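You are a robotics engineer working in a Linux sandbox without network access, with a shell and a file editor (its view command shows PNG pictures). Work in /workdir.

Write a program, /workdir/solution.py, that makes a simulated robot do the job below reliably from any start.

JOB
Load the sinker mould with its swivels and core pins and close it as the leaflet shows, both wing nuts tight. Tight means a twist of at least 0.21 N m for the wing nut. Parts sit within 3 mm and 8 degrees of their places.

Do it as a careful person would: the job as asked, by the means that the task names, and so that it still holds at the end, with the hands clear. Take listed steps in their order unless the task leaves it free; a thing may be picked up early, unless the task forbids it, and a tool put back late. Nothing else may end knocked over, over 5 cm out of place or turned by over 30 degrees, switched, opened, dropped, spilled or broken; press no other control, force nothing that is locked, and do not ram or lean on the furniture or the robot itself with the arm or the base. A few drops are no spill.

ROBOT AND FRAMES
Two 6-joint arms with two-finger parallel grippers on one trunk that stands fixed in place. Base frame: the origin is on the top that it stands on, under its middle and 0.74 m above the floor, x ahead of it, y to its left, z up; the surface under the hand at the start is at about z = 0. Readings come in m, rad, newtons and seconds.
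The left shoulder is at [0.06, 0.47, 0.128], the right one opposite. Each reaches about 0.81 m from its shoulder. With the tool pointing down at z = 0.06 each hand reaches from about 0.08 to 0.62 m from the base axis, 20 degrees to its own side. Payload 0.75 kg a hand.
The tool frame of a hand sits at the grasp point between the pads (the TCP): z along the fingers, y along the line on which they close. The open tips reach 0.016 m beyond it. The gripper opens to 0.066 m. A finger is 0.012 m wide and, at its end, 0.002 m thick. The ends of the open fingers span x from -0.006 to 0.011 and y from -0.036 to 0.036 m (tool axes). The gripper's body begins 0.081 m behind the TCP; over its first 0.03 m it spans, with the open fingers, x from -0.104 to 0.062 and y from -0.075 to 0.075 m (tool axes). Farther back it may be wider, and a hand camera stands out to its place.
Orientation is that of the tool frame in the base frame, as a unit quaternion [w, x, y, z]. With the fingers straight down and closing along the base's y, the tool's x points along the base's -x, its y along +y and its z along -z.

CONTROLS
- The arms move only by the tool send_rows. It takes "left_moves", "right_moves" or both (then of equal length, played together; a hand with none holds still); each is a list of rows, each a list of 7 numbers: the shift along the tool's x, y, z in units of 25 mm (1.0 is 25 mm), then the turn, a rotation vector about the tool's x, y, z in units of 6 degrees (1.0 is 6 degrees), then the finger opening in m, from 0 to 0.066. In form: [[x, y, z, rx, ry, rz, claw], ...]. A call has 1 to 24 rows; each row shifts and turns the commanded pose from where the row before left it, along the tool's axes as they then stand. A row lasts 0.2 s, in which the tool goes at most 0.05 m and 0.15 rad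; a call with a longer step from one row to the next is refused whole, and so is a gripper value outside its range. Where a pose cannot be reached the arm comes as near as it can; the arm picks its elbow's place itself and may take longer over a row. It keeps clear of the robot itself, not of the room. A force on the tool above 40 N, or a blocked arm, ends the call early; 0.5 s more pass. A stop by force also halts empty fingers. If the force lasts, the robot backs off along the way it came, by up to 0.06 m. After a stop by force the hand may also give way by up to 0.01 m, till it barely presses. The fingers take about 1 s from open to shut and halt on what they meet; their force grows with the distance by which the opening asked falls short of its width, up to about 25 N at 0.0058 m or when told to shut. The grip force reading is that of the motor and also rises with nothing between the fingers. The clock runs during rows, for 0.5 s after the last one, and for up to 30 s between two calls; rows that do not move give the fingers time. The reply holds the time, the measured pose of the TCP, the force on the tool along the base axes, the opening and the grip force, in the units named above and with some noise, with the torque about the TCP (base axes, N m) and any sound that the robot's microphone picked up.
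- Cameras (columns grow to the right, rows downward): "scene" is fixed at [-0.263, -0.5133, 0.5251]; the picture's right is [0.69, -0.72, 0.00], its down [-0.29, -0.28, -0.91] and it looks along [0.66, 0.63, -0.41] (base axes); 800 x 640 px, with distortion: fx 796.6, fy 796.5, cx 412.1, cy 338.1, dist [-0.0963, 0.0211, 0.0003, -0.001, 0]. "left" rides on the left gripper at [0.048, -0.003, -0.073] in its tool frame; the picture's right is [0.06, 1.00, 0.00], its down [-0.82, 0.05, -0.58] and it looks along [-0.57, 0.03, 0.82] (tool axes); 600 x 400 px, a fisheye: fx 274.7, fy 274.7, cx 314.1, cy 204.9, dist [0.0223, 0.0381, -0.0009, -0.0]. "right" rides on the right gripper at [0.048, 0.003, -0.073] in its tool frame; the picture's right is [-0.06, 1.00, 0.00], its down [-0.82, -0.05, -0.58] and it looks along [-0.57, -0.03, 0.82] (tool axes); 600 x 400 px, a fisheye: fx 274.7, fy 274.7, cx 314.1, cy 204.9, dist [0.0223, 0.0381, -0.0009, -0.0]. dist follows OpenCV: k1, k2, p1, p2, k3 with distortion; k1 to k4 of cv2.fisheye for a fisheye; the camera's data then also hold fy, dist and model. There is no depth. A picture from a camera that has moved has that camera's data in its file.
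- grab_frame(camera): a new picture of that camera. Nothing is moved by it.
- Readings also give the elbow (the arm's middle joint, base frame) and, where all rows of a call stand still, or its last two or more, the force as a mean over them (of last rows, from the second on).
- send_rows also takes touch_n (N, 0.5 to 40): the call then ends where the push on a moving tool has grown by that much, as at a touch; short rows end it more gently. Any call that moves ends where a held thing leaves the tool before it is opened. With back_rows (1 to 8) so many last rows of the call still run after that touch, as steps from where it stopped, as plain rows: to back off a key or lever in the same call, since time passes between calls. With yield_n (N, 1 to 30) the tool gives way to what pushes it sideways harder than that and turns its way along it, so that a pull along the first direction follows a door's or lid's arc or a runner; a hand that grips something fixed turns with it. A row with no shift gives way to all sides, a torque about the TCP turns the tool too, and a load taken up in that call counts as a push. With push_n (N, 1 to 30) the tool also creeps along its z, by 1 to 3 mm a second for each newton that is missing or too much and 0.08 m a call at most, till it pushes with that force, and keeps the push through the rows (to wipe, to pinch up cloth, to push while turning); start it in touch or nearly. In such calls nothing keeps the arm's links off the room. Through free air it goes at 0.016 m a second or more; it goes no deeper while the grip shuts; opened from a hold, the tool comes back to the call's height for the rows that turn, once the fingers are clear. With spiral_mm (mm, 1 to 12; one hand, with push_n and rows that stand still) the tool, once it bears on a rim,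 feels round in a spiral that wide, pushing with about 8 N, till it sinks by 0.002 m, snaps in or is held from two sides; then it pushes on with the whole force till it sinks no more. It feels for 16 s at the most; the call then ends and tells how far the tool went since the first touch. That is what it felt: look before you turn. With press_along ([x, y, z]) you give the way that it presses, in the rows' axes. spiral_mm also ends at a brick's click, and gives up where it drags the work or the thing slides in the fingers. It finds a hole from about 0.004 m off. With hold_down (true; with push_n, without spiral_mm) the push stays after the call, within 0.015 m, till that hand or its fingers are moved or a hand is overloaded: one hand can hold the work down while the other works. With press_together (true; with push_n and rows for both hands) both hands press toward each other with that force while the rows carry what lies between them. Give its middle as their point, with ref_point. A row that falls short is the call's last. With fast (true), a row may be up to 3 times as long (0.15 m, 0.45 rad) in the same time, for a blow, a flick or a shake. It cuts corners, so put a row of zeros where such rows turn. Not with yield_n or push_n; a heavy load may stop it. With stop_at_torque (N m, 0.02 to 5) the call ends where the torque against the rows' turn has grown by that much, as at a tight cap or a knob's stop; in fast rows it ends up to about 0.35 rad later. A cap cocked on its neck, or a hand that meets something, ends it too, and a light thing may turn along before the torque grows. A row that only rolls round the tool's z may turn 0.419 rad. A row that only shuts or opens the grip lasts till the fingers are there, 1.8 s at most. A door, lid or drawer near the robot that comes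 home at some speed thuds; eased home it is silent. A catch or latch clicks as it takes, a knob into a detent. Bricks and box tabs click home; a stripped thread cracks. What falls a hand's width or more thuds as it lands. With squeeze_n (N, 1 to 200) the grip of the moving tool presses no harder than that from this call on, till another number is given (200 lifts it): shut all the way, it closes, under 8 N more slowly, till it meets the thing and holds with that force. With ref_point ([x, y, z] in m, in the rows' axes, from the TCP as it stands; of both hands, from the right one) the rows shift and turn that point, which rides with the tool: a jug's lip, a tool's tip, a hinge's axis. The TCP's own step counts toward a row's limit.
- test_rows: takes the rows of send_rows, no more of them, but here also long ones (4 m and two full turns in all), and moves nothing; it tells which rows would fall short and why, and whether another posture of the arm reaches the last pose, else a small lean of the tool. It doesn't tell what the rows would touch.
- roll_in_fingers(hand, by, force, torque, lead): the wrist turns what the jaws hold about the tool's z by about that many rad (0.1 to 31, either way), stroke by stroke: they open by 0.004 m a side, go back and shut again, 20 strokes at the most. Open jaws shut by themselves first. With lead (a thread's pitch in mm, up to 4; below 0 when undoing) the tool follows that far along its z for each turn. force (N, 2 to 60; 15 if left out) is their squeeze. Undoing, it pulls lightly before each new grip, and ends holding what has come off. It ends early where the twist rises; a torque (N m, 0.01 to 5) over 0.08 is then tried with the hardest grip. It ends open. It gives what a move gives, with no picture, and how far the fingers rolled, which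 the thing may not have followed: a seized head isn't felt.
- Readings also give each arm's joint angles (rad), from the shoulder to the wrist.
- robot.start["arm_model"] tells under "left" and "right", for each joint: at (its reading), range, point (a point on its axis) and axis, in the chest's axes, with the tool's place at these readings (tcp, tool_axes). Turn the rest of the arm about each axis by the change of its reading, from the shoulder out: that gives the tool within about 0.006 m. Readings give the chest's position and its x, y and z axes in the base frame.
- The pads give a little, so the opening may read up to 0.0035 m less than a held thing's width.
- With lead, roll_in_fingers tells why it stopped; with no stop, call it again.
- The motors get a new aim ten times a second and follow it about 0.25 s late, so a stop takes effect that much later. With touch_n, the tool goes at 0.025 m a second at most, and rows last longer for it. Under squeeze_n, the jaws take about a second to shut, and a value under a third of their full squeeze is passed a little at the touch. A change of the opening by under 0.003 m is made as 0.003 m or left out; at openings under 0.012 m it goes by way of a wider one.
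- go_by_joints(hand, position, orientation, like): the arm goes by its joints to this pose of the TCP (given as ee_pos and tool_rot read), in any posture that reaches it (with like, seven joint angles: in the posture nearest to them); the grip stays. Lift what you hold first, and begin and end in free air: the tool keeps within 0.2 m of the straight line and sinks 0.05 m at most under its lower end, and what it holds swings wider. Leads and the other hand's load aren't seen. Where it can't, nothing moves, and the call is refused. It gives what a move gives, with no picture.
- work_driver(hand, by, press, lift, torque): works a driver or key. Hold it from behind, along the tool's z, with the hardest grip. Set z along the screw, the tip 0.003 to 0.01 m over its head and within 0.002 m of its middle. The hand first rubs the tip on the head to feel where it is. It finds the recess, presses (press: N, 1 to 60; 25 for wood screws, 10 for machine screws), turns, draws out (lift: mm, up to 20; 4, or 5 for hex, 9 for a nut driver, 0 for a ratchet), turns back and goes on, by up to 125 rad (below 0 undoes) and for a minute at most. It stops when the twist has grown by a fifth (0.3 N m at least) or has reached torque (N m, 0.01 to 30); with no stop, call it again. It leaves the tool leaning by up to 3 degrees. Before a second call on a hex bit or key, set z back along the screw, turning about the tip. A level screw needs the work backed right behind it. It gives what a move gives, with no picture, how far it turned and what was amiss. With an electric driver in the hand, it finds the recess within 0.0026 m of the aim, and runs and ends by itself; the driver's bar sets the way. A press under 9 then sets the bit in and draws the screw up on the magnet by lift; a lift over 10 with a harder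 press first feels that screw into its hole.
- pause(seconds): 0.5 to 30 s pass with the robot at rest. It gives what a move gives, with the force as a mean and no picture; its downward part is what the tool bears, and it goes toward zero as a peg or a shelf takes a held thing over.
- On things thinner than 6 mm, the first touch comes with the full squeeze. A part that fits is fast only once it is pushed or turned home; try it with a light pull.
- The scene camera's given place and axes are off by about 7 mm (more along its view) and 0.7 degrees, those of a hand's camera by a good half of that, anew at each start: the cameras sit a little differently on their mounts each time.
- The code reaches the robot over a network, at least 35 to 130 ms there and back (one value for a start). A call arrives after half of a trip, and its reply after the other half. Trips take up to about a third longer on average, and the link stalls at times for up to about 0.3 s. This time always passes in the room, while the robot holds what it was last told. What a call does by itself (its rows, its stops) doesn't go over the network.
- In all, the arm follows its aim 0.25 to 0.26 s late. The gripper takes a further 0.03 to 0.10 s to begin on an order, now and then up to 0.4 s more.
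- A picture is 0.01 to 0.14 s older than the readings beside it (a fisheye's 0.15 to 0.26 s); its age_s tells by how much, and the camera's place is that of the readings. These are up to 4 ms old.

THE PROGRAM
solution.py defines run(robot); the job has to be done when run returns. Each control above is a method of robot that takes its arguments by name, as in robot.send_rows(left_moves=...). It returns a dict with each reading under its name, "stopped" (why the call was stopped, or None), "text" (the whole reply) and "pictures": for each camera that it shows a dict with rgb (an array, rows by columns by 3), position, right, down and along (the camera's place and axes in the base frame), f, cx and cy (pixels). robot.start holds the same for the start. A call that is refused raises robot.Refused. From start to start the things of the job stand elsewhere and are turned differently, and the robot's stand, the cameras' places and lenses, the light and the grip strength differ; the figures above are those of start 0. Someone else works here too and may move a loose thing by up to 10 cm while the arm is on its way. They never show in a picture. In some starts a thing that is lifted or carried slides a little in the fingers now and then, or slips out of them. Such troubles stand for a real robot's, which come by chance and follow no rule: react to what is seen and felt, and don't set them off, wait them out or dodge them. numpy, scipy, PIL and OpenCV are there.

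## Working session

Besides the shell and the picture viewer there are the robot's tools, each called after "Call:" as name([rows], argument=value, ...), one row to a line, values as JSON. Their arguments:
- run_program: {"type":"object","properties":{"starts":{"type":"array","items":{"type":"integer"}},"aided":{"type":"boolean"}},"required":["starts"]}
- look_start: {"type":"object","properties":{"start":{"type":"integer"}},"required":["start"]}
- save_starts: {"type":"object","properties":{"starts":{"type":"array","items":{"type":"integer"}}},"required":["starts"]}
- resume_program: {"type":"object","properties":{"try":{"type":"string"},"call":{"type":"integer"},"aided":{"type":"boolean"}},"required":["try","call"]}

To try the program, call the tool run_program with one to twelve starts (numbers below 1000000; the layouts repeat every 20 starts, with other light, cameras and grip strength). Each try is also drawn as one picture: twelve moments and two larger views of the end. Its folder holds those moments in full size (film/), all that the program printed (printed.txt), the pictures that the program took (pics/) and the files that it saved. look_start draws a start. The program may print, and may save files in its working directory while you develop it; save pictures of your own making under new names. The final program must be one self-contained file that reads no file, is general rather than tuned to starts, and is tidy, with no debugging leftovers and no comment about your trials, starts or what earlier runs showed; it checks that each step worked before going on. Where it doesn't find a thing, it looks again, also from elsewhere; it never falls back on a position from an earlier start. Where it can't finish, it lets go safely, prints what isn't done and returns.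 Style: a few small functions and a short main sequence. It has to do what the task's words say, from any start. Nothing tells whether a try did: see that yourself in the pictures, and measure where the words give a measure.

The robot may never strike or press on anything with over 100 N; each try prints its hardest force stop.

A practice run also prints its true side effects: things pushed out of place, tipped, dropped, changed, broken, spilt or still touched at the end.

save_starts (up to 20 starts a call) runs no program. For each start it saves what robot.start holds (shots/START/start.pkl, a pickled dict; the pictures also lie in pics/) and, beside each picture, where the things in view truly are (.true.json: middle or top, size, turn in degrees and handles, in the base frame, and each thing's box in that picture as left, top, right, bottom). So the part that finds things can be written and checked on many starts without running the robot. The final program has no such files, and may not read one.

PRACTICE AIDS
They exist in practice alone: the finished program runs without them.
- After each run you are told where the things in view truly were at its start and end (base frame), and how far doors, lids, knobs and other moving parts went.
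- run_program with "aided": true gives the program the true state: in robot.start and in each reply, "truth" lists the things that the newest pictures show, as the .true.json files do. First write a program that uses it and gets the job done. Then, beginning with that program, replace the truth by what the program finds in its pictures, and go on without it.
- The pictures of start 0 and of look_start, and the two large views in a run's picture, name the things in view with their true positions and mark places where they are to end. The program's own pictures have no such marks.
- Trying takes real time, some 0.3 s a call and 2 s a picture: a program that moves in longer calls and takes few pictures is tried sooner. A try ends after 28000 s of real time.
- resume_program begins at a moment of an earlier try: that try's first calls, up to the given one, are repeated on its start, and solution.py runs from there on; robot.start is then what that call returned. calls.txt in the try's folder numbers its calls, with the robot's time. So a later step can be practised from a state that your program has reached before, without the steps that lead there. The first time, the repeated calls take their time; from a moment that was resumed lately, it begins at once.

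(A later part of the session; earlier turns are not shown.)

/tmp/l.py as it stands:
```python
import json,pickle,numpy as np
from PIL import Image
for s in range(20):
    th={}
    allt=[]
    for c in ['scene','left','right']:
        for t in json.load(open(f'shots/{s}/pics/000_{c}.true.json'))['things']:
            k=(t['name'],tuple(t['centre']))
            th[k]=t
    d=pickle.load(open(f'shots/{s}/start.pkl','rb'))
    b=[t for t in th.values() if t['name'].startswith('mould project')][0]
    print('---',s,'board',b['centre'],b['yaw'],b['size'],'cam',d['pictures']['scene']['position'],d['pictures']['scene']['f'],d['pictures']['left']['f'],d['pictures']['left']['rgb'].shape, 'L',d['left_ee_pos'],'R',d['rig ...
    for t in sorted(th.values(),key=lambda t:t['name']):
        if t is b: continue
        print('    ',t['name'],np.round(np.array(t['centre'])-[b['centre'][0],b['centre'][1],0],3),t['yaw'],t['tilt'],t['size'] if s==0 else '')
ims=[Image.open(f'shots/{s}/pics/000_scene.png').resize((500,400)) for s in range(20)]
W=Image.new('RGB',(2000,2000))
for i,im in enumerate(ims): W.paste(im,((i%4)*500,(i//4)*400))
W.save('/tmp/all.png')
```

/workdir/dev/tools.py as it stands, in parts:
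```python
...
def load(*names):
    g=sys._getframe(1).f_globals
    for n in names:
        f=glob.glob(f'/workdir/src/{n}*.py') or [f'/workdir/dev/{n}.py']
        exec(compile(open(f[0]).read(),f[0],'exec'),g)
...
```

```bash
cd /workdir && cat dev/m1.py dev/ba.py dev/base0.py dev/plot.py dev/mont.py; cat solution.py; python3 /tmp/l.py; python3 -c "
import pickle
p=pickle.load(open('dev/par1.0.pkl','rb'));print({k:round(float(v),1) for k,v in p.items()})"
```

```text
PAR=dict(bx=150,by=380,bz=18,
 lx0=21,lx1=79,ly=112,lz=36,ax=-13,az=22,sx=42,sy=98,sr=3,sz=80,dx=68,dy=98,dr=4.3,pitch=28,
 px0=-13,px1=2,pw=9.3,pw2=7,pz=37,pz2=34.5,plx=-10,plz=36,kw=6.3,kx=33,
 c0=3,c1=7.7,c1x=60,c2=5.5,c2x=69,c3x=71,c3=2.5,e0=35,e1=61,ec=48,er=8,em=5.5,gw=2.2,gx=75,
 sty0=113,sty1=123,stx0=8,stx1=58,stz=26,sd=15,sdr=3,fx0=-24,fx1=-14,fy=25,fz=26,rx0=80,rx1=90,
 rw=8.5,r0=10.5,r1=23,rz=29,
 cx0=-85,cx1=-37,cw=8,cz=28.5,cw1=2.8,cw2=5.3,cz2=32,
 dbx=13,dby=38,dbz=30,dhr=5,
 uz0=26,uz=42,ux0=-19,ux1=39,uy=112,usx=2,usr=3.5,udx=28,udr=4.3,upr=2.3,kr=9,kxx=28,kz=68,
 qx=13,qy=112,qz0=26,qz=34,qhr=3.5,qfr=8,qry=70,qrw=5,qrx=17,
 hx0=-109,hx1=-87,hr=6,pr=2,pe=-33,pinz=31,
 wr=4.4,wx=15.5,wrr=4.7,wb=8,wb1=4,wz=30,dwr=4,dwz=48)
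def parts(p):
    globals().update({'_'+k:v for k,v in p.items()}); S={}
    b=Shape().box((-_bx,_bx),(-_by,_by),(0,_bz))
    for s in (-1,1):
        b.box((_stx0,_stx1),sorted((s*_sty0,s*_sty1)),(_bz,_stz))
        for t in (-1,1): b.ring(np.array(((_stx0+_stx1)/2+t*_sd,s*(_sty0+_sty1)/2,_stz)),_sdr)
        b.ring(np.array(((_fx0+_fx1)/2,s*_sd,_fz)),_sdr).ring(np.array(((_rx0+_rx1)/2,s*_sd,_fz)),_sdr)
    b.box((_fx0,_fx1),(-_fy,_fy),(_bz,_fz)).box((_rx0,_rx1),(-_fy,_fy),(_bz,_fz))
    for y in (165,210,255):
        for s in (-1,1): b.box(sorted((-85+s*_r0,-85+s*_r1)),(y-_rw,y+_rw),(_bz,_rz))
        b.box((_cx0,_cx1),(-y-_cw,-y+_cw),(_bz,_cz))
        for s in (-1,1): b.box((_cx0,_cx1),sorted((-y+s*_cw1,-y+s*_cw2)),(_cz,_cz2),foot=False)
    b.box((85-_dbx,85+_dbx),(310-_dby,310+_dby),(_bz,_dbz))
    for y in (290,330): b.ring(np.array((85,y,_dbz)),_dhr)
    for s in (-1,1): b.box((95-_qrx,95+_qrx),(-255+s*_qry-_qrw,-255+s*_qry+_qrw),(_bz,_qz0))
    S['board']=b
    l=Shape().box((_lx0,_lx1),(-_ly,_ly),(_bz,_lz),foot=False).box((_ax,_lx0),(-_ly,_ly),(_bz,_az))
    for s in (-1,1):
        l.lathe((_sx,s*_sy,_lz),Z,[(0,_sr),(_sz-_lz,_sr)]).ring(np.array((_dx,s*_dy,_lz)),_dr)
    for k in (.5,1.5,2.5):
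        y=k*_pitch
        l.box((_px0,_px1),(y-_pw2,y+_pw2),(_az,_pz2),foot=False)
        l.path([(_plx,y-_pw2,_plz),(_plx,y+_pw2,_plz)])
        for s in (-1,1):
            l.box((_px0,_px1),sorted((y+s*_pw2,y+s*_pw)),(_az,_pz))
            l.path([(x,y+s*w,_lz) for x,w in ((_lx0,_kw),(_kx,_kw),(_kx,_c0),(_c1x,_c1),(_c2x,_c2),(_c3x,_c3),(_c3x,0))])
            l.path([(x,-y+s*w,_lz) for x,w in ((_lx0,_gw),(_e0,_gw),(_e0+4,_em),(_ec,_er),(_e1-4,_em),(_e1,_gw),(_gx,_gw))])
    S['lower']=l
    u=Shape().box((_ux0,_ux1),(255-_uy,255+_uy),(_uz0,_uz)).lathe((_kxx,255,_uz),Z,[(0,_kr),(_kz-_uz,_kr)])
    for s in (-1,1):
        u.ring(np.array((_usx,255+s*_sy,_uz)),_usr).ring(np.array((_udx,255+s*_dy,_uz)),_udr)
        for k in (.5,1.5,2.5): u.ring(np.array((_usx,255+s*k*_pitch,_uz)),_upr)
    S['upper']=u
    q=Shape().box((95-_qx,95+_qx),(-255-_qy,-255+_qy),(_qz0,_qz))
    for s in (-1,1):
        q.ring(np.array((95,-255+s*_sy,_qz)),_qhr)
        for k in (.5,1.5,2.5): q.ring(np.array((95,-255+s*k*_pitch,_qz)),_qfr)
    S['plate']=q
    o=Shape()
    for y in (165,210,255):
        o.lathe((0,-y,_pinz),X,[(_hx0,_hr),(_hx1,_hr)]).lathe((0,-y,_pinz),X,[(_hx1,_pr),(_pe,_pr)],rims=(-1,))
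        o.lathe((-85,y,_wz),X,[(-_wb,2),(-_wb1,_wr),(_wb1,_wr),(_wb,2)],rims=())
        for s in (-1,1): o.ring(np.array((-85+s*_wx,y,_wz)),_wrr+.7).ring(np.array((-85+s*_wx,y,_wz)),_wrr-.7)
    for y in (290,330): o.lathe((85,y,0),Z,[(_dbz,_dwr),(_dwz,_dwr)],rims=(-1,))
    S['other']=o
    return S
def build(p):
    th=[(s,np.eye(4)) for s in parts(p).values()]
    return lambda v:th
def toolcam(side):
    s=1 if side=='left' else -1
    return pose((48,-3*s,-73.5),Rotation.from_matrix(np.array([[.0605*s,.9982,0],[-.8163,.0495*s,-.5756],[-.5746,.0348*s,.8177]]).T).as_matrix())
def flat_edges(things,eye):
    P=[];T_=[]
    for s,T in things:
        p,t=s.edges(apply(inv(T),eye)); P.append(apply(T,p)); T_.append(t@T[:3,:3].T)
    return np.vstack(P),np.vstack(T_)
def bundle(build,par,free,views,reach,groups=None,psig=3.,lens=False,csig=(30,30,30,20,20,20),verbose=True):
    """build(par)->fn(view)->things ; views: dicts with pic, screens; groups: view-> camera id"""
    from scipy.spatial import cKDTree
    base=build(par); alt=[build({**par,k:par[k]+0.02}) for k in free]
    ids=groups or list(range(len(views))); nC=max(ids)+1; n=len(free)+(3 if lens else 0)
    H=np.zeros((n+6*nC,)*2); g=np.zeros(n+6*nC); rs=[]
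    for v,ci in zip(views,ids):
        pic=v['pic']; eye=pic.camera[:3,3]; th=base(v)
        P,T_=visible_edges(pic,th,v.get('screens',()),1.5)
        if len(P)<5: continue
        A,_=flat_edges(th,eye); idx=cKDTree(A).query(P)[1]
        C=inv(pic.camera); loc=apply(C,P); px,nr=image_edges(pic,loc,T_@C[:3,:3].T)
        off,st=edge_offsets(pic,px,nr,reach); w=st*np.clip(1-(off/(1.2*reach))**2,0,1)**2
        sl=np.stack([((pic.to_pixels(loc+0.01*a)-px)*nr).sum(1)/0.01 for a in np.eye(3)],1)
        Jc=-np.c_[sl,np.cross(loc,sl)]; slw=sl@C[:3,:3]; Jp=[]
        for b in alt:
            B,_=flat_edges(b(v),eye)
            d=(B[idx]-P) if len(B)==len(A) else B[cKDTree(B).query(P)[1]]-P
            d[np.linalg.norm(d,axis=1)>0.15]=0
            Jp.append((d*slw).sum(1)/0.02)
        if lens: Jp+=[((px-pic.centre)*nr).sum(1)/pic.focal[0],nr[:,0],nr[:,1]]
        J=np.c_[np.array(Jp).reshape(n,len(P)).T,Jc]; ii=np.r_[np.arange(n),n+6*ci+np.arange(6)]
        H[np.ix_(ii,ii)]+=(J.T*w)@J; g[ii]+=(J.T*w)@off; rs.append(np.sqrt((w*off**2).sum()/w.sum())); v['share']=((st>.2)&(abs(off)<1.2)).mean(); v['res']=(P,off,st,nr,px)
    H[np.arange(n),np.arange(n)]+=1/psig**2
    S=1/np.r_[csig[:3],np.radians(csig[3:])]**2
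    for ci in range(nC):
        v=views[ids.index(ci)]; ii=n+6*ci+np.arange(6); H[ii,ii]+=S
        if 'prior' in v: g[ii]+=S*untwist(inv(v['pic'].camera)@v['prior'])
    x=np.linalg.solve(H,g); sd=np.sqrt(np.diag(np.linalg.inv(H)))[:n]
    for k,d in zip(free,x): par[k]+=d
    for v,ci in zip(views,ids):
        v['pic'].camera=v['pic'].camera@twist(x[n+6*ci:n+6*ci+6])
        if lens: v['pic'].focal=v['pic'].focal+x[n-3]; v['pic'].centre=v['pic'].centre+x[n-2:n]
    if verbose: print('reach',reach,'rms %.2f'%np.mean(rs),'share %.2f'%np.mean([v.get('share',0) for v in views]),(views[0]['pic'].focal,views[0]['pic'].centre) if lens else '')
    return dict(zip(free,sd))
def showpar(par,sd): print(' '.join('%s=%.2f(%.2f)'%(k,par[k],s) for k,s in sd.items()))
import numpy as np, pickle, cv2
from scipy.spatial.transform import Rotation as Rot
DOWN=np.diag([-1.,1,-1])
def q2R(q): return Rot.from_quat([q[1],q[2],q[3],q[0]]).as_matrix()
def R2q(R):
    q=Rot.from_matrix(R).as_quat(); return [q[3],q[0],q[1],q[2]]
def rz(d): return Rot.from_euler('z',d,degrees=True).as_matrix()
def ry(d): return Rot.from_euler('y',d,degrees=True).as_matrix()
def rx(d): return Rot.from_euler('x',d,degrees=True).as_matrix()
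class Arm:
    def __init__(s,robot,side):
        s.robot=robot; s.side=side; s.take(robot.start); s.cp=s.p.copy(); s.cR=s.R.copy(); s.claw=0.066
    def take(s,r):
        s.r=r; s.p=np.array(r[s.side+'_ee_pos']); s.R=q2R(r[s.side+'_tool_rot'])
    def rows(s,p,R,step=0.03,astep=0.12,still=0):
        d=np.array(p)-s.cp; rv=Rot.from_matrix(s.cR.T@R).as_rotvec()
        n=int(max(1,np.ceil(np.linalg.norm(d)/step),np.ceil(np.linalg.norm(rv)/astep)))
        rows=[];Rc=s.cR
        for i in range(n):
            rows.append([*(Rc.T@d/n/0.025),*(np.degrees(rv)/n/6),s.claw]); Rc=Rc@Rot.from_rotvec(rv/n).as_matrix()
        return rows+[[0]*6+[s.claw]]*still
    def move(s,p,R=None,step=0.03,astep=0.12,still=0,**kw):
        R=s.cR if R is None else R
        rows=s.rows(p,R,step,astep,still)
        for i in range(0,len(rows),24):
            r=s.robot.send_rows(**{s.side+'_moves':[list(map(float,x)) for x in rows[i:i+24]]},**kw); s.take(r)
        s.cp=np.array(p,float); s.cR=R
        print(s.side,'cmd',np.round(s.cp,4),'err mm',np.round((s.p-s.cp)*1e3,1),'deg',np.round(np.degrees(Rot.from_matrix(s.R@s.cR.T).as_rotvec()),1),r['stopped'],r[s.side+'_ft_force'])
        return r
    def look(s,cam=None):
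        return s.robot.grab_frame(camera=cam or s.side)
def aim(side,cam,target,up=(0,0,1)):
    """tool pose that puts camera at cam, looking at target (target appears a bit above image centre)"""
    a=np.array(target,float)-cam; a/=np.linalg.norm(a)
    d=np.array(up,float); d=d-a*(d@a); d/=np.linalg.norm(d)   # image down = world up
    r=np.cross(d,a)
    Rc=np.c_[r,d,a]@rx(-14)
    Tc=np.c_[[0,1,0],[-0.82,0,-0.572],[-0.572,0,0.82]]
    R=Rot.from_matrix(Rc@Tc.T).as_matrix()
    return np.array(cam)-R@[0.048,0,-0.073],R
def goto(A,p,R):
    try:
        r=A.robot.go_by_joints(hand=A.side,position=list(map(float,p)),orientation=list(map(float,R2q(R))))
    except A.robot.Refused as e:
        print('refused',np.round(p,3),e); return None
    A.take(r); A.cp=np.array(p,float); A.cR=R
    print(A.side,'goto',np.round(A.cp,4),'err mm',np.round((A.p-A.cp)*1e3,1),'deg',np.round(np.degrees(Rot.from_matrix(A.R@A.cR.T).as_rotvec()),1),r['stopped'],r[A.side+'_ft_force'],r['clock'])
    return r
import numpy as np,cv2
COL=[(0,0,0),(0,0,255),(255,0,0),(0,160,0),(200,0,200),(0,150,200)]
def panel(series,w=500,h=300,title='',dots=False):
    im=np.full((h,w,3),255,np.uint8)
    S=[(np.arange(len(s)),np.array(s,float)) if not isinstance(s,tuple) else (np.array(s[0],float),np.array(s[1],float)) for s in series]
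    x0=min(s[0].min() for s in S);x1=max(s[0].max() for s in S);y0=min(s[1].min() for s in S);y1=max(s[1].max() for s in S)+1e-9
    X=lambda x:(45+(x-x0)/(x1-x0+1e-12)*(w-55)); Y=lambda y:(h-18-(y-y0)/(y1-y0)*(h-36))
    for t in np.linspace(y0,y1,7): cv2.line(im,(45,int(Y(t))),(w,int(Y(t))),(220,)*3); cv2.putText(im,'%.3g'%t,(0,int(Y(t))+4),0,.38,(0,0,0))
    for t in np.linspace(x0,x1,6): cv2.putText(im,'%.3g'%t,(int(X(t))-20,h-3),0,.38,(0,0,0))
    for (x,y),c in zip(S,COL*5):
        P=np.c_[X(x),Y(y)].astype(np.int32)
        if not dots: cv2.polylines(im,[P],False,c,1,cv2.LINE_AA)
        for p in P: cv2.circle(im,tuple(map(int,p)),1,c,-1)
    cv2.putText(im,title,(50,12),0,.45,(0,0,0)); return im
def grid(ims,cols,out='/tmp/a.png'):
    h=max(i.shape[0] for i in ims);w=max(i.shape[1] for i in ims)
    W=np.zeros((h*((len(ims)+cols-1)//cols),w*min(cols,len(ims)),3),np.uint8)
    for k,i in enumerate(ims): W[k//cols*h:k//cols*h+i.shape[0],k%cols*w:k%cols*w+i.shape[1]]=i
    cv2.imwrite(out,W)
import sys,glob,os
from PIL import Image,ImageDraw
def mont(files,out,cols=3,scale=1.0,crop=None,rot=False):
    ims=[]
    for f in files:
        im=Image.open(f).convert('RGB')
        if crop: im=im.crop(crop)
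        if rot: im=im.rotate(180)
        im=im.resize((int(im.width*scale),int(im.height*scale)),Image.BICUBIC)
        ImageDraw.Draw(im).text((3,3),os.path.basename(f),fill=(255,255,0)); ims.append(im)
    w=max(i.width for i in ims);h=max(i.height for i in ims)
    W=Image.new('RGB',(w*min(cols,len(ims)),h*((len(ims)+cols-1)//cols)))
    for i,im in enumerate(ims): W.paste(im,((i%cols)*w,(i//cols)*h))
    W.save(out)
if __name__=='__main__':
    import argparse
    a=argparse.ArgumentParser();a.add_argument('f',nargs='+');a.add_argument('-o',default='/tmp/a.png');a.add_argument('-c',type=int,default=3);a.add_argument('-s',type=float,default=1);a.add_argument('-x');a.add_argument('-r',action='store_true')
    a=a.parse_args();mont(a.f,a.o,a.c,a.s,tuple(map(int,a.x.split(','))) if a.x else None,a.r)
import numpy as np, pickle, cv2
from scipy.spatial.transform import Rotation as Rot
DOWN=np.diag([-1.,1,-1])
def q2R(q): return Rot.from_quat([q[1],q[2],q[3],q[0]]).as_matrix()
def R2q(R):
    q=Rot.from_matrix(R).as_quat(); return [q[3],q[0],q[1],q[2]]
def rz(d): return Rot.from_euler('z',d,degrees=True).as_matrix()
def ry(d): return Rot.from_euler('y',d,degrees=True).as_matrix()
def rx(d): return Rot.from_euler('x',d,degrees=True).as_matrix()
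class Arm:
    def __init__(s,robot,side):
        s.robot=robot; s.side=side; s.take(robot.start); s.cp=s.p.copy(); s.cR=s.R.copy(); s.claw=0.066
    def take(s,r):
        s.r=r; s.p=np.array(r[s.side+'_ee_pos']); s.R=q2R(r[s.side+'_tool_rot'])
    def rows(s,p,R,step=0.03,astep=0.12,still=0):
        d=np.array(p)-s.cp; rv=Rot.from_matrix(s.cR.T@R).as_rotvec()
        n=int(max(1,np.ceil(np.linalg.norm(d)/step),np.ceil(np.linalg.norm(rv)/astep)))
        rows=[];Rc=s.cR
        for i in range(n):
            rows.append([*(Rc.T@d/n/0.025),*(np.degrees(rv)/n/6),s.claw]); Rc=Rc@Rot.from_rotvec(rv/n).as_matrix()
        return rows+[[0]*6+[s.claw]]*still
    def move(s,p,R=None,step=0.03,astep=0.12,still=0,**kw):
        R=s.cR if R is None else R
        rows=s.rows(p,R,step,astep,still)
        for i in range(0,len(rows),24):
            r=s.robot.send_rows(**{s.side+'_moves':[list(map(float,x)) for x in rows[i:i+24]]},**kw); s.take(r)
        s.cp=np.array(p,float); s.cR=R
        print(s.side,'cmd',np.round(s.cp,4),'err mm',np.round((s.p-s.cp)*1e3,1),'deg',np.round(np.degrees(Rot.from_matrix(s.R@s.cR.T).as_rotvec()),1),r['stopped'],r[s.side+'_ft_force'])
        return r
    def look(s,cam=None):
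        return s.robot.grab_frame(camera=cam or s.side)
def aim(side,cam,target,up=(0,0,1)):
    """tool pose that puts camera at cam, looking at target (target appears a bit above image centre)"""
    a=np.array(target,float)-cam; a/=np.linalg.norm(a)
    d=np.array(up,float); d=d-a*(d@a); d/=np.linalg.norm(d)   # image down = world up
    r=np.cross(d,a)
    Rc=np.c_[r,d,a]@rx(-14)
    Tc=np.c_[[0,1,0],[-0.82,0,-0.572],[-0.572,0,0.82]]
    R=Rot.from_matrix(Rc@Tc.T).as_matrix()
    return np.array(cam)-R@[0.048,0,-0.073],R
def goto(A,p,R):
    try:
        r=A.robot.go_by_joints(hand=A.side,position=list(map(float,p)),orientation=list(map(float,R2q(R))))
    except A.robot.Refused as e:
        print('refused',np.round(p,3),e); return None
    A.take(r); A.cp=np.array(p,float); A.cR=R
    print(A.side,'goto',np.round(A.cp,4),'err mm',np.round((A.p-A.cp)*1e3,1),'deg',np.round(np.degrees(Rot.from_matrix(A.R@A.cR.T).as_rotvec()),1),r['stopped'],r[A.side+'_ft_force'],r['clock'])
    return r
import numpy as np
from scipy.spatial.transform import Rotation as Rot
def Rx(a): c,s=np.cos(a),np.sin(a); return np.array([[1,0,0],[0,c,-s],[0,s,c]])
def Ry(a): c,s=np.cos(a),np.sin(a); return np.array([[c,0,s],[0,1,0],[-s,0,c]])
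def Rz(a): c,s=np.cos(a),np.sin(a); return np.array([[c,-s,0],[s,c,0],[0,0,1]])
MT=np.array([[0,0,1],[0,1,0],[-1,0,0.]])
def sh(side): return np.array([0.06,0.47 if side=='left' else -0.47,0.128])
def fk(side,a):
    R=Rz(a[0])@Ry(a[1]); e=sh(side)+R@[0.06,0,0.3]
    R=R@Ry(a[2]); w=e+R@[0.3,0,0]
    R=R@Rx(a[3])@Ry(a[4])@Rx(a[5])@MT
    return w+0.2*R[:,2],R,e
def ik(side,p,R):
    w=np.array(p)-0.2*R[:,2]-sh(side); a1=np.arctan2(w[1],w[0]); r=np.hypot(w[0],w[1]); d=np.linalg.norm(w)
    L1=np.hypot(.06,.3);L2=.3
    if d>L1+L2: return None
    A=np.arccos((L1*L1+d*d-L2*L2)/(2*L1*d)); B=np.arccos((L2*L2+d*d-L1*L1)/(2*L2*d)); el=np.arctan2(w[2],r)
< truncated lines 256-370 >
....0]
     barrel swivel [-0.085  0.255  0.03 ] -90.0 0 
     barrel swivel [-0.085  0.21   0.03 ] -90.0 0 
     barrel swivel [-0.085  0.165  0.03 ] -90.0 0 
     core pin [-0.071 -0.165  0.031] -90.0 90 
     core pin [-0.071 -0.21   0.031] -90.0 90 
     core pin [-0.071 -0.255  0.031] -90.0 90 
     locating dowel [0.085 0.33  0.035] -90.0 0 
     locating dowel [0.085 0.29  0.035] -90.0 0 
     lower mould half [0.033 0.    0.049] -90.0 0 
     spacer collar [-0.05  -0.016  0.023] -162.0 0 
     spacer collar [ 0.126 -0.015  0.023] -134.0 0 
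     sprue plate [ 0.095 -0.255  0.03 ] -90.0 0 
     upper mould half [0.01  0.255 0.047] -90.0 0 
     wing nut [-0.001 -0.28   0.023] 142.0 118 
     wing nut [ 0.025 -0.335  0.027] -90.0 0 
--- 6 board [0.36, 0.01, 0.017] -90.0 [0.76, 0.3, 0.034] cam [-0.0976  0.1488  1.3712] 817.4 274.7 (400, 600, 3) L [0.3316, 0.1199, 0.23] R [0.3206, -0.1493, 0.2769] [0.06, 0.47, 0.0]
     barrel swivel [-0.085  0.255  0.03 ] -90.0 0 
     barrel swivel [-0.085  0.21   0.03 ] -90.0 0 
     barrel swivel [-0.085  0.165  0.03 ] -90.0 0 
     core pin [-0.071 -0.165  0.031] -90.0 90 
     core pin [-0.071 -0.21   0.031] -90.0 90 
     core pin [-0.071 -0.255  0.031] -90.0 90 
     locating dowel [0.085 0.33  0.035] -90.0 0 
     locating dowel [0.085 0.29  0.035] -90.0 0 
     lower mould half [0.033 0.    0.049] -90.0 0 
     spacer collar [-0.044 -0.009  0.023] 21.0 0 
     spacer collar [0.146 0.026 0.023] 89.0 0 
     sprue plate [ 0.095 -0.255  0.03 ] -90.0 0 
     upper mould half [0.01  0.255 0.047] -90.0 0 
     wing nut [ 0.065 -0.395  0.01 ] 44.0 58 
     wing nut [-0.035 -0.306  0.023] 148.0 118 
--- 7 board [0.36, 0.01, 0.017] -90.0 [0.76, 0.3, 0.034] cam [ 0.1009 -0.0128  1.1047] 743.4 274.7 (400, 600, 3) L [0.3393, 0.095, 0.2294] R [0.3226, -0.1409, 0.23] [0.06, 0.47, 0.0]
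     barrel swivel [-0.085  0.255  0.03 ] -90.0 0 
     barrel swivel [-0.085  0.21   0.03 ] -90.0 0 
     barrel swivel [-0.085  0.165  0.03 ] -90.0 0 
     core pin [-0.071 -0.165  0.031] -90.0 90 
     core pin [-0.071 -0.21   0.031] -90.0 90 
     core pin [-0.071 -0.255  0.031] -90.0 90 
     locating dowel [0.085 0.33  0.035] -90.0 0 
     locating dowel [0.085 0.29  0.035] -90.0 0 
     lower mould half [0.033 0.    0.049] -90.0 0 
     spacer collar [-0.035 -0.105  0.023] -178.0 0 
     spacer collar [ 0.135 -0.192  0.023] 104.0 0 
     sprue plate [ 0.095 -0.255  0.03 ] -90.0 0 
     upper mould half [0.01  0.255 0.047] -90.0 0 
     wing nut [ 0.196 -0.357  0.006] 24.0 98 
     wing nut [ 0.042 -0.283  0.023] 132.0 118 
--- 8 board [0.36, 0.01, 0.017] -90.0 [0.76, 0.3, 0.034] cam [-0.2997 -0.6515  0.4595] 690.1 274.7 (400, 600, 3) L [0.337, 0.1052, 0.2574] R [0.3074, -0.1737, 0.2309] [0.06, 0.47, 0.0]
     barrel swivel [-0.085  0.255  0.03 ] -90.0 0 
     barrel swivel [-0.085  0.21   0.03 ] -90.0 0 
     barrel swivel [-0.085  0.165  0.03 ] -90.0 0 
     core pin [-0.071 -0.165  0.031] -90.0 90 
     core pin [-0.071 -0.21   0.031] -90.0 90 
     core pin [-0.071 -0.255  0.031] -90.0 90 
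     locating dowel [0.085 0.33  0.035] -90.0 0 
     locating dowel [0.085 0.29  0.035] -90.0 0 
     lower mould half [0.033 0.    0.049] -90.0 0 
     spacer collar [ 0.028 -0.14   0.023] 66.0 0 
     spacer collar [ 0.003 -0.2    0.023] 50.0 0 
     sprue plate [ 0.095 -0.255  0.03 ] -90.0 0 
     upper mould half [0.01  0.255 0.047] -90.0 0 
     wing nut [ 0.14  -0.356  0.023] 111.0 118 
     wing nut [-0.012 -0.377  0.023] -11.0 129 
--- 9 board [0.36, 0.01, 0.017] -90.0 [0.76, 0.3, 0.034] cam [-0.4689 -0.9968  1.2566] 817.4 274.7 (400, 600, 3) L [0.3265, 0.1357, 0.2301] R [0.3559, -0.2175, 0.2306] [0.06, 0.47, 0.0]
     barrel swivel [-0.085  0.255  0.03 ] -90.0 0 
     barrel swivel [-0.085  0.21   0.03 ] -90.0 0 
     barrel swivel [-0.085  0.165  0.03 ] -90.0 0 
     core pin [-0.071 -0.165  0.031] -90.0 90 
     core pin [-0.071 -0.21   0.031] -90.0 90 
     core pin [-0.071 -0.255  0.031] -90.0 90 
     locating dowel [0.085 0.33  0.035] -90.0 0 
     locating dowel [0.085 0.29  0.035] -90.0 0 
     lower mould half [0.033 0.    0.049] -90.0 0 
     spacer collar [-0.042 -0.052  0.023] -145.0 0 
     spacer collar [0.106 0.012 0.023] 0.0 0 
     sprue plate [ 0.095 -0.255  0.03 ] -90.0 0 
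     upper mould half [0.01  0.255 0.047] -90.0 0 
     wing nut [-0.06  -0.314  0.023] 15.0 118 
     wing nut [-0.023 -0.357  0.023] 99.0 118 
--- 10 board [0.36, 0.01, 0.017] -90.0 [0.76, 0.3, 0.034] cam [-0.5202 -1.4726  1.5525] 817.4 274.7 (400, 600, 3) L [0.3311, 0.1218, 0.2299] R [0.3177, -0.1524, 0.2308] [0.06, 0.47, 0.0]
     barrel swivel [-0.085  0.255  0.03 ] -90.0 0 
     barrel swivel [-0.085  0.21   0.03 ] -90.0 0 
     barrel swivel [-0.085  0.165  0.03 ] -90.0 0 
     core pin [-0.071 -0.165  0.031] -90.0 90 
     core pin [-0.071 -0.21   0.031] -90.0 90 
     core pin [-0.071 -0.255  0.031] -90.0 90 
     locating dowel [0.085 0.33  0.035] -90.0 0 
     locating dowel [0.085 0.29  0.035] -90.0 0 
     lower mould half [0.033 0.    0.049] -90.0 0 
     spacer collar [0.135 0.001 0.023] 146.0 0 
     spacer collar [ 0.129 -0.139  0.023] 90.0 0 
     sprue plate [ 0.095 -0.255  0.03 ] -90.0 0 
     upper mould half [0.01  0.255 0.047] -90.0 0 
     wing nut [-0.026 -0.3    0.023] -99.0 118 
     wing nut [-0.092 -0.432  0.006] -78.0 98 
--- 11 board [0.36, 0.01, 0.017] -90.0 [0.76, 0.3, 0.034] cam [ 0.0179 -0.8168  0.3886] 787.3 274.7 (400, 600, 3) L [0.3226, 0.1442, 0.2306] R [0.3146, -0.1597, 0.2611] [0.06, 0.47, 0.0]
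     barrel swivel [-0.085  0.255  0.03 ] -90.0 0 
     barrel swivel [-0.085  0.21   0.03 ] -90.0 0 
     barrel swivel [-0.085  0.165  0.03 ] -90.0 0 
     core pin [-0.071 -0.165  0.031] -90.0 90 
     core pin [-0.071 -0.21   0.031] -90.0 90 
     core pin [-0.071 -0.255  0.031] -90.0 90 
     locating dowel [0.085 0.33  0.035] -90.0 0 
     locating dowel [0.085 0.29  0.035] -90.0 0 
     lower mould half [0.033 0.    0.049] -90.0 0 
     spacer collar [0.127 0.106 0.023] -32.0 0 
     spacer collar [ 0.131 -0.156  0.023] -77.0 0 
     sprue plate [ 0.095 -0.255  0.03 ] -90.0 0 
     upper mould half [0.01  0.255 0.047] -90.0 0 
     wing nut [-0.026 -0.289  0.023] -17.0 118 
     wing nut [ 0.05  -0.305  0.023] 78.0 118 
--- 12 board [0.36, 0.01, 0.017] -90.0 [0.76, 0.3, 0.034] cam [-0.3108 -0.6014  1.1127] 817.4 274.7 (400, 600, 3) L [0.3358, 0.1086, 0.2296] R [0.3145, -0.1595, 0.2302] [0.06, 0.47, 0.0]
     barrel swivel [-0.085  0.255  0.03 ] -90.0 0 
     barrel swivel [-0.085  0.21   0.03 ] -90.0 0 
     barrel swivel [-0.085  0.165  0.03 ] -90.0 0 
     core pin [-0.071 -0.165  0.031] -90.0 90 
     core pin [-0.071 -0.21   0.031] -90.0 90 
     core pin [-0.071 -0.255  0.031] -90.0 90 
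     locating dowel [0.085 0.33  0.035] -90.0 0 
     locating dowel [0.085 0.29  0.035] -90.0 0 
     lower mould half [0.033 0.    0.049] -90.0 0 
     spacer collar [-0.008 -0.159  0.023] -117.0 0 
     spacer collar [ 0.055 -0.157  0.023] -13.0 0 
     sprue plate [ 0.095 -0.255  0.03 ] -90.0 0 
     upper mould half [0.01  0.255 0.047] -90.0 0 
     wing nut [ 0.159 -0.333  0.012] -27.0 65 
     wing nut [-0.027 -0.344  0.023] -76.0 118 
--- 13 board [0.36, -0.09, 0.017] -90.0 [0.76, 0.3, 0.034] cam [0.0552 0.1192 1.0329] 629.5 274.7 (400, 600, 3) L [0.2866, 0.0387, 0.2728] R [0.2866, -0.305, 0.3186] [0.06, 0.47, 0.0]
     barrel swivel [-0.085  0.255  0.03 ] -90.0 0 
     barrel swivel [-0.085  0.21   0.03 ] -90.0 0 
     barrel swivel [-0.085  0.165  0.03 ] -90.0 0 
     core pin [-0.071 -0.165  0.031] -90.0 90 
     core pin [-0.071 -0.21   0.031] -90.0 90 
     core pin [-0.071 -0.255  0.031] -90.0 90 
     locating dowel [0.085 0.33  0.035] -90.0 0 
     locating dowel [0.085 0.29  0.035] -90.0 0 
     lower mould half [0.033 0.    0.049] -90.0 0 
     spacer collar [ 0.109 -0.118  0.023] -155.0 0 
     spacer collar [ 0.022 -0.15   0.023] -78.0 0 
     sprue plate [ 0.095 -0.255  0.03 ] -90.0 0 
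     upper mould half [0.01  0.255 0.047] -90.0 0 
     wing nut [ 0.    -0.316  0.023] -4.0 118 
     wing nut [-0.048 -0.307  0.023] 101.0 118 
--- 14 board [0.36, 0.01, 0.017] -90.0 [0.76, 0.3, 0.034] cam [0.0348 0.0213 1.0447] 759.3 274.7 (400, 600, 3) L [0.3309, 0.1225, 0.2301] R [0.3574, -0.2157, 0.2305] [0.06, 0.47, 0.0]
     barrel swivel [-0.085  0.255  0.03 ] -90.0 0 
     barrel swivel [-0.085  0.21   0.03 ] -90.0 0 
     barrel swivel [-0.085  0.165  0.03 ] -90.0 0 
     core pin [-0.071 -0.165  0.031] -90.0 90 
     core pin [-0.071 -0.21   0.031] -90.0 90 
     core pin [-0.071 -0.255  0.031] -90.0 90 
     locating dowel [0.085 0.33  0.035] -90.0 0 
     locating dowel [0.085 0.29  0.035] -90.0 0 
     lower mould half [0.033 0.    0.049] -90.0 0 
     spacer collar [ 0.122 -0.041  0.023] 137.0 0 
     spacer collar [ 0.052 -0.169  0.023] -26.0 0 
     sprue plate [ 0.095 -0.255  0.03 ] -90.0 0 
     upper mould half [0.01  0.255 0.047] -90.0 0 
     wing nut [ 0.    -0.241  0.023] -73.0 118 
     wing nut [-0.059 -0.371  0.023] -39.0 121 
--- 15 board [0.36, 0.01, 0.017] -90.0 [0.76, 0.3, 0.034] cam [0.0848 0.064  1.0651] 785.5 274.7 (400, 600, 3) L [0.3251, 0.1386, 0.2302] R [0.3093, -0.1699, 0.2305] [0.06, 0.47, 0.0]
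     barrel swivel [-0.085  0.255  0.03 ] -90.0 0 
     barrel swivel [-0.085  0.21   0.03 ] -90.0 0 
     barrel swivel [-0.085  0.165  0.03 ] -90.0 0 
     core pin [-0.071 -0.165  0.031] -90.0 90 
     core pin [-0.071 -0.21   0.031] -90.0 90 
     core pin [-0.071 -0.255  0.031] -90.0 90 
     locating dowel [0.085 0.33  0.035] -90.0 0 
     locating dowel [0.085 0.29  0.035] -90.0 0 
     lower mould half [0.033 0.    0.049] -90.0 0 
     spacer collar [ 0.128 -0.099  0.023] -88.0 0 
     spacer collar [ 0.136 -0.217  0.023] 110.0 0 
     sprue plate [ 0.095 -0.255  0.03 ] -90.0 0 
     upper mould half [0.01  0.255 0.047] -90.0 0 
     wing nut [ 0.048 -0.283  0.023] 132.0 118 
     wing nut [-0.05  -0.326  0.023] 62.0 118 
--- 16 board [0.36, 0.01, 0.017] -90.0 [0.76, 0.3, 0.034] cam [-7.000e-04 -8.265e-01  3.863e-01] 754.3 274.7 (400, 600, 3) L [0.3281, 0.1313, 0.2297] R [0.2956, -0.1942, 0.2844] [0.06, 0.47, 0.0]
     barrel swivel [-0.085  0.255  0.03 ] -90.0 0 
     barrel swivel [-0.085  0.21   0.03 ] -90.0 0 
     barrel swivel [-0.085  0.165  0.03 ] -90.0 0 
     core pin [-0.071 -0.165  0.031] -90.0 90 
     core pin [-0.071 -0.21   0.031] -90.0 90 
     core pin [-0.071 -0.255  0.031] -90.0 90 
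     locating dowel [0.085 0.33  0.035] -90.0 0 
     locating dowel [0.085 0.29  0.035] -90.0 0 
     lower mould half [0.033 0.    0.049] -90.0 0 
     spacer collar [ 0.109 -0.108  0.023] 106.0 0 
     spacer collar [ 0.111 -0.035  0.023] -26.0 0 
     sprue plate [ 0.095 -0.255  0.03 ] -90.0 0 
     upper mould half [0.01  0.255 0.047] -90.0 0 
     wing nut [ 0.054 -0.352  0.023] -60.0 118 
     wing nut [ 0.138 -0.341  0.023] -66.0 118 
--- 17 board [0.36, -0.04, 0.017] -90.0 [0.76, 0.3, 0.034] cam [0.0565 0.0568 1.0563] 752.9 274.7 (400, 600, 3) L [0.2829, 0.0545, 0.26] R [0.3308, -0.2555, 0.2604] [0.06, 0.47, 0.0]
     barrel swivel [-0.085  0.255  0.03 ] -90.0 0 
     barrel swivel [-0.085  0.21   0.03 ] -90.0 0 
     barrel swivel [-0.085  0.165  0.03 ] -90.0 0 
     core pin [-0.071 -0.165  0.031] -90.0 90 
     core pin [-0.071 -0.21   0.031] -90.0 90 
     core pin [-0.071 -0.255  0.031] -90.0 90 
     locating dowel [0.085 0.33  0.035] -90.0 0 
     locating dowel [0.085 0.29  0.035] -90.0 0 
     lower mould half [0.033 0.    0.049] -90.0 0 
     spacer collar [ 0.138 -0.105  0.023] 7.0 0 
     spacer collar [ 0.046 -0.176  0.023] -43.0 0 
     sprue plate [ 0.095 -0.255  0.03 ] -90.0 0 
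     upper mould half [0.01  0.255 0.047] -90.0 0 
     wing nut [-0.03  -0.343  0.023] 53.0 118 
     wing nut [ 0.037 -0.29   0.023] 108.0 118 
--- 18 board [0.36, 0.11, 0.017] -90.0 [0.76, 0.3, 0.034] cam [ 0.123  -0.735   0.3779] 751.5 274.7 (400, 600, 3) L [0.2782, 0.2192, 0.2997] R [0.2829, -0.0524, 0.2776] [0.06, 0.47, 0.0]
     barrel swivel [-0.085  0.255  0.03 ] -90.0 0 
     barrel swivel [-0.085  0.21   0.03 ] -90.0 0 
     barrel swivel [-0.085  0.165  0.03 ] -90.0 0 
     core pin [-0.071 -0.165  0.031] -90.0 90 
     core pin [-0.071 -0.21   0.031] -90.0 90 
     core pin [-0.071 -0.255  0.031] -90.0 90 
     locating dowel [0.085 0.33  0.035] -90.0 0 
     locating dowel [0.085 0.29  0.035] -90.0 0 
     lower mould half [0.033 0.    0.049] -90.0 0 
     spacer collar [-0.044 -0.012  0.023] 50.0 0 
     spacer collar [ 0.109 -0.1    0.023] -101.0 0 
     sprue plate [ 0.095 -0.255  0.03 ] -90.0 0 
     upper mould half [0.01  0.255 0.047] -90.0 0 
     wing nut [ 0.19  -0.284  0.009] 80.0 0 
     wing nut [-0.016 -0.323  0.023] 111.0 118 
--- 19 board [0.36, 0.01, 0.017] -90.0 [0.76, 0.3, 0.034] cam [ 0.1369 -0.8366  0.3891] 807.6 274.7 (400, 600, 3) L [0.3264, 0.1366, 0.2691] R [0.3502, -0.2268, 0.2308] [0.06, 0.47, 0.0]
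     barrel swivel [-0.085  0.255  0.03 ] -90.0 0 
     barrel swivel [-0.085  0.21   0.03 ] -90.0 0 
     barrel swivel [-0.085  0.165  0.03 ] -90.0 0 
     core pin [-0.071 -0.165  0.031] -90.0 90 
     core pin [-0.071 -0.21   0.031] -90.0 90 
     core pin [-0.071 -0.255  0.031] -90.0 90 
     locating dowel [0.085 0.33  0.035] -90.0 0 
     locating dowel [0.085 0.29  0.035] -90.0 0 
     lower mould half [0.033 0.    0.049] -90.0 0 
     spacer collar [ 0.101 -0.047  0.023] -85.0 0 
     spacer collar [ 0.132 -0.186  0.023] -153.0 0 
     sprue plate [ 0.095 -0.255  0.03 ] -90.0 0 
     upper mould half [0.01  0.255 0.047] -90.0 0 
     wing nut [-0.055 -0.332  0.023] 83.0 118 
     wing nut [ 0.166 -0.288  0.006] 127.0 98 
{'bx': 150.0, 'by': 380.0, 'bz': 18.0, 'lx0': 20.6, 'lx1': 78.4, 'ly': 111.9, 'lz': 38.2, 'ax': -12.9, 'az': 23.7, 'sx': 42.0, 'sy': 98.0, 'sr': 2.9, 'sz': 79.3, 'dx': 66.8, 'dy': 98.0, 'dr': 4.5, 'pitch': 28.0, 'px0': -12.8, 'px1': 2.6, 'pw': 8.8, 'pw2': 7.7, 'pz': 38.6, 'pz2': 34.4, 'plx': -9.8, 'plz': 35.2, 'kw': 6.3, 'kx': 33.5, 'c0': 2.5, 'c1': 8.1, 'c1x': 58.0, 'c2': 6.9, 'c2x': 67.1, 'c3x': 71.4, 'c3': 2.9, 'e0': 34.9, 'e1': 61.7, 'ec': 47.7, 'er': 8.4, 'em': 5.9, 'gw': 2.2, 'gx': 75.0, 'sty0': 112.9, 'sty1': 124.2, 'stx0': 8.3, 'stx1': 57.9, 'stz': 26.0, 'sd': 16.0, 'sdr': 2.9, 'fx0': -25.3, 'fx1': -13.9, 'fy': 24.7, 'fz': 25.9, 'rx0': 79.7, 'rx1': 91.5, 'rw': 8.8, 'r0': 10.7, 'r1': 22.5, 'rz': 28.7, 'cx0': -84.1, 'cx1': -36.0, 'cw': 8.3, 'cz': 28.0, 'cw1': 1.5, 'cw2': 4.4, 'cz2': 32.2, 'dbx': 13.0, 'dby': 37.5, 'dbz': 30.2, 'dhr': 5.3, 'uz0': 26.5, 'uz': 39.8, 'ux0': -18.8, 'ux1': 38.8, 'uy': 111.8, 'usx': 1.8, 'usr': 3.4, 'udx': 27.0, 'udr': 4.1, 'upr': 2.1, 'kr': 8.7, 'kxx': 27.9, 'kz': 66.7, 'qx': 13.1, 'qy': 111.9, 'qz0': 27.6, 'qz':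 33.9, 'qhr': 3.3, 'qfr': 8.2, 'qry': 70.0, 'qrw': 4.6, 'qrx': 14.1, 'hx0': -108.9, 'hx1': -87.5, 'hr': 5.7, 'pr': 1.6, 'pe': -33.2, 'pinz': 31.4, 'wr': 4.9, 'wx': 15.0, 'wrr': 4.5, 'wb': 8.1, 'wb1': 4.5, 'wz': 30.4, 'dwr': 4.0, 'dwz': 47.1}
```

View /workdir/start0/pics/000_scene.png

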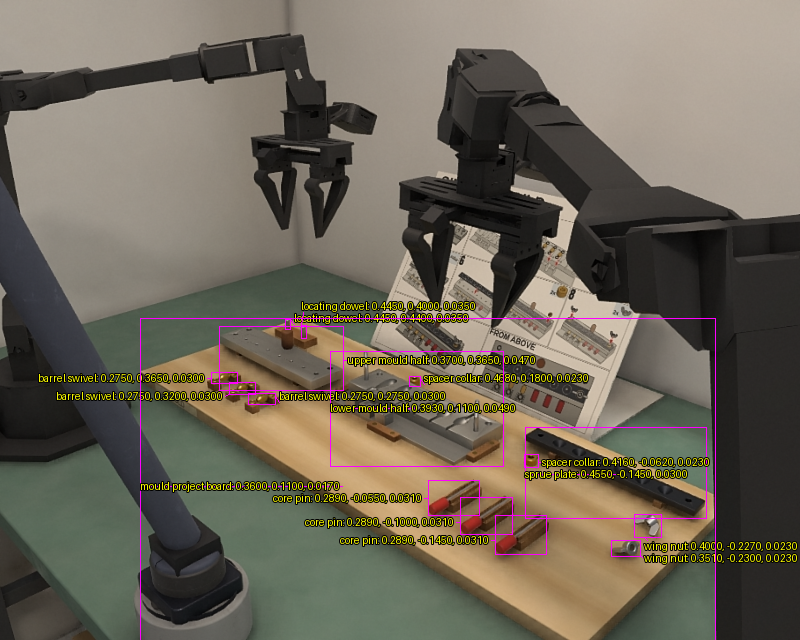

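```bash
cd /workdir && ls runs/004_start14/pics | grep png | tr '\n' ' '; python3 dev/mont.py runs/004_start14/pics/021_right.png -r -s 2.2 -c 1 -o /tmp/a.png; python3 dev/mont.py runs/004_start14/pics/0{53,55,58,62,64}_right.png -r -s 1 -c 3 -o /tmp/b.png; cat shots/0/pics/*right.true.json | head -c 2500
```

```text
000_left.png 000_right.png 000_scene.png 003_left.png 005_left.png 008_left.png 011_left.png 013_left.png 017_right.png 019_right.png 021_right.png 025_right.png 027_right.png 030_left.png 033_left.png 035_left.png 037_left.png 039_left.png 042_left.png 044_left.png 047_left.png 050_right.png 053_right.png 055_right.png 058_right.png 060_right.png 062_right.png 064_right.png {"time_s": 0.0, "things": [{"name": "locating dowel", "centre": [0.445, 0.44, 0.035], "size": [0.008, 0.008, 0.027], "yaw": -90.0, "tilt": 0, "foot_top_z": [0.021, 0.048], "box": [575, 206, 583, 210]}, {"name": "locating dowel", "centre": [0.445, 0.4, 0.035], "size": [0.008, 0.008, 0.027], "yaw": -90.0, "tilt": 0, "foot_top_z": [0.021, 0.048]}, {"name": "barrel swivel", "centre": [0.275, 0.365, 0.03], "size": [0.011, 0.041, 0.009], "yaw": -90.0, "tilt": 0, "foot_top_z": [0.025, 0.035], "box": [582, 105, 600, 135]}, {"name": "barrel swivel", "centre": [0.275, 0.32, 0.03], "size": [0.011, 0.041, 0.009], "yaw": -90.0, "tilt": 0, "foot_top_z": [0.025, 0.035], "box": [565, 101, 584, 131]}, {"name": "barrel swivel", "centre": [0.275, 0.275, 0.03], "size": [0.011, 0.041, 0.009], "yaw": -90.0, "tilt": 0, "foot_top_z": [0.025, 0.035], "box": [546, 96, 565, 128]}, {"name": "core pin", "centre": [0.289, -0.055, 0.031], "size": [0.012, 0.012, 0.076], "yaw": -90.0, "tilt": 90, "foot_top_z": [0.024, 0.038], "box": [327, 67, 339, 132]}, {"name": "core pin", "centre": [0.289, -0.1, 0.031], "size": [0.012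, 0.012, 0.076], "yaw": -90.0, "tilt": 90, "foot_top_z": [0.024, 0.038], "box": [284, 67, 297, 132]}, {"name": "core pin", "centre": [0.289, -0.145, 0.031], "size": [0.012, 0.012, 0.076], "yaw": -90.0, "tilt": 90, "foot_top_z": [0.024, 0.038], "box": [241, 68, 260, 134]}, {"name": "upper mould half", "centre": [0.37, 0.365, 0.047], "size": [0.224, 0.058, 0.042], "yaw": -90.0, "tilt": 0, "foot_top_z": [0.026, 0.068], "box": [517, 150, 616, 198]}, {"name": "sprue plate", "centre": [0.455, -0.145, 0.03], "size": [0.224, 0.026, 0.008], "yaw": -90.0, "tilt": 0, "foot_top_z": [0.026, 0.034], "box": [222, 208, 345, 228]}, {"name": "spacer collar", "centre": [0.416, -0.062, 0.023], "size": [0.016, 0.015, 0.009], "yaw": 28.0, "tilt": 0, "foot_top_z": [0.018, 0.027], "box": [318, 185, 330, 199]}, {"name": "spacer collar", "centre": [0.468, 0.18, 0.023], "size": [0.016, 0.015, 0.009], "yaw": -33.0, "tilt": 0, "foot_top_z": [0.018, 0.027]}, {"name": "wing nut", "centre": [0.4, -0.227, 0.023], "size": [0.031, 0.014, 0.017], "yaw": -109.0, "tilt": 118, "foot_top_z": [0.013, 0.034]}, {"name": "wing nut", "centre": [0.351, -0.23, 0.023], "size": [0.031, 0.014, 0.017], "yaw": 161.0, "tilt": 118, "foot_top_z": [0.013, 0.034], "box": [188, 141, 203, 163]}, {"name": "lower mould half", "centre": [0.393, 0.11, 0.049], "size": [0.224, 0.092, 0.062], "yaw": -90.0, "tilt": 0, "foot_top_z": [0.018
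```

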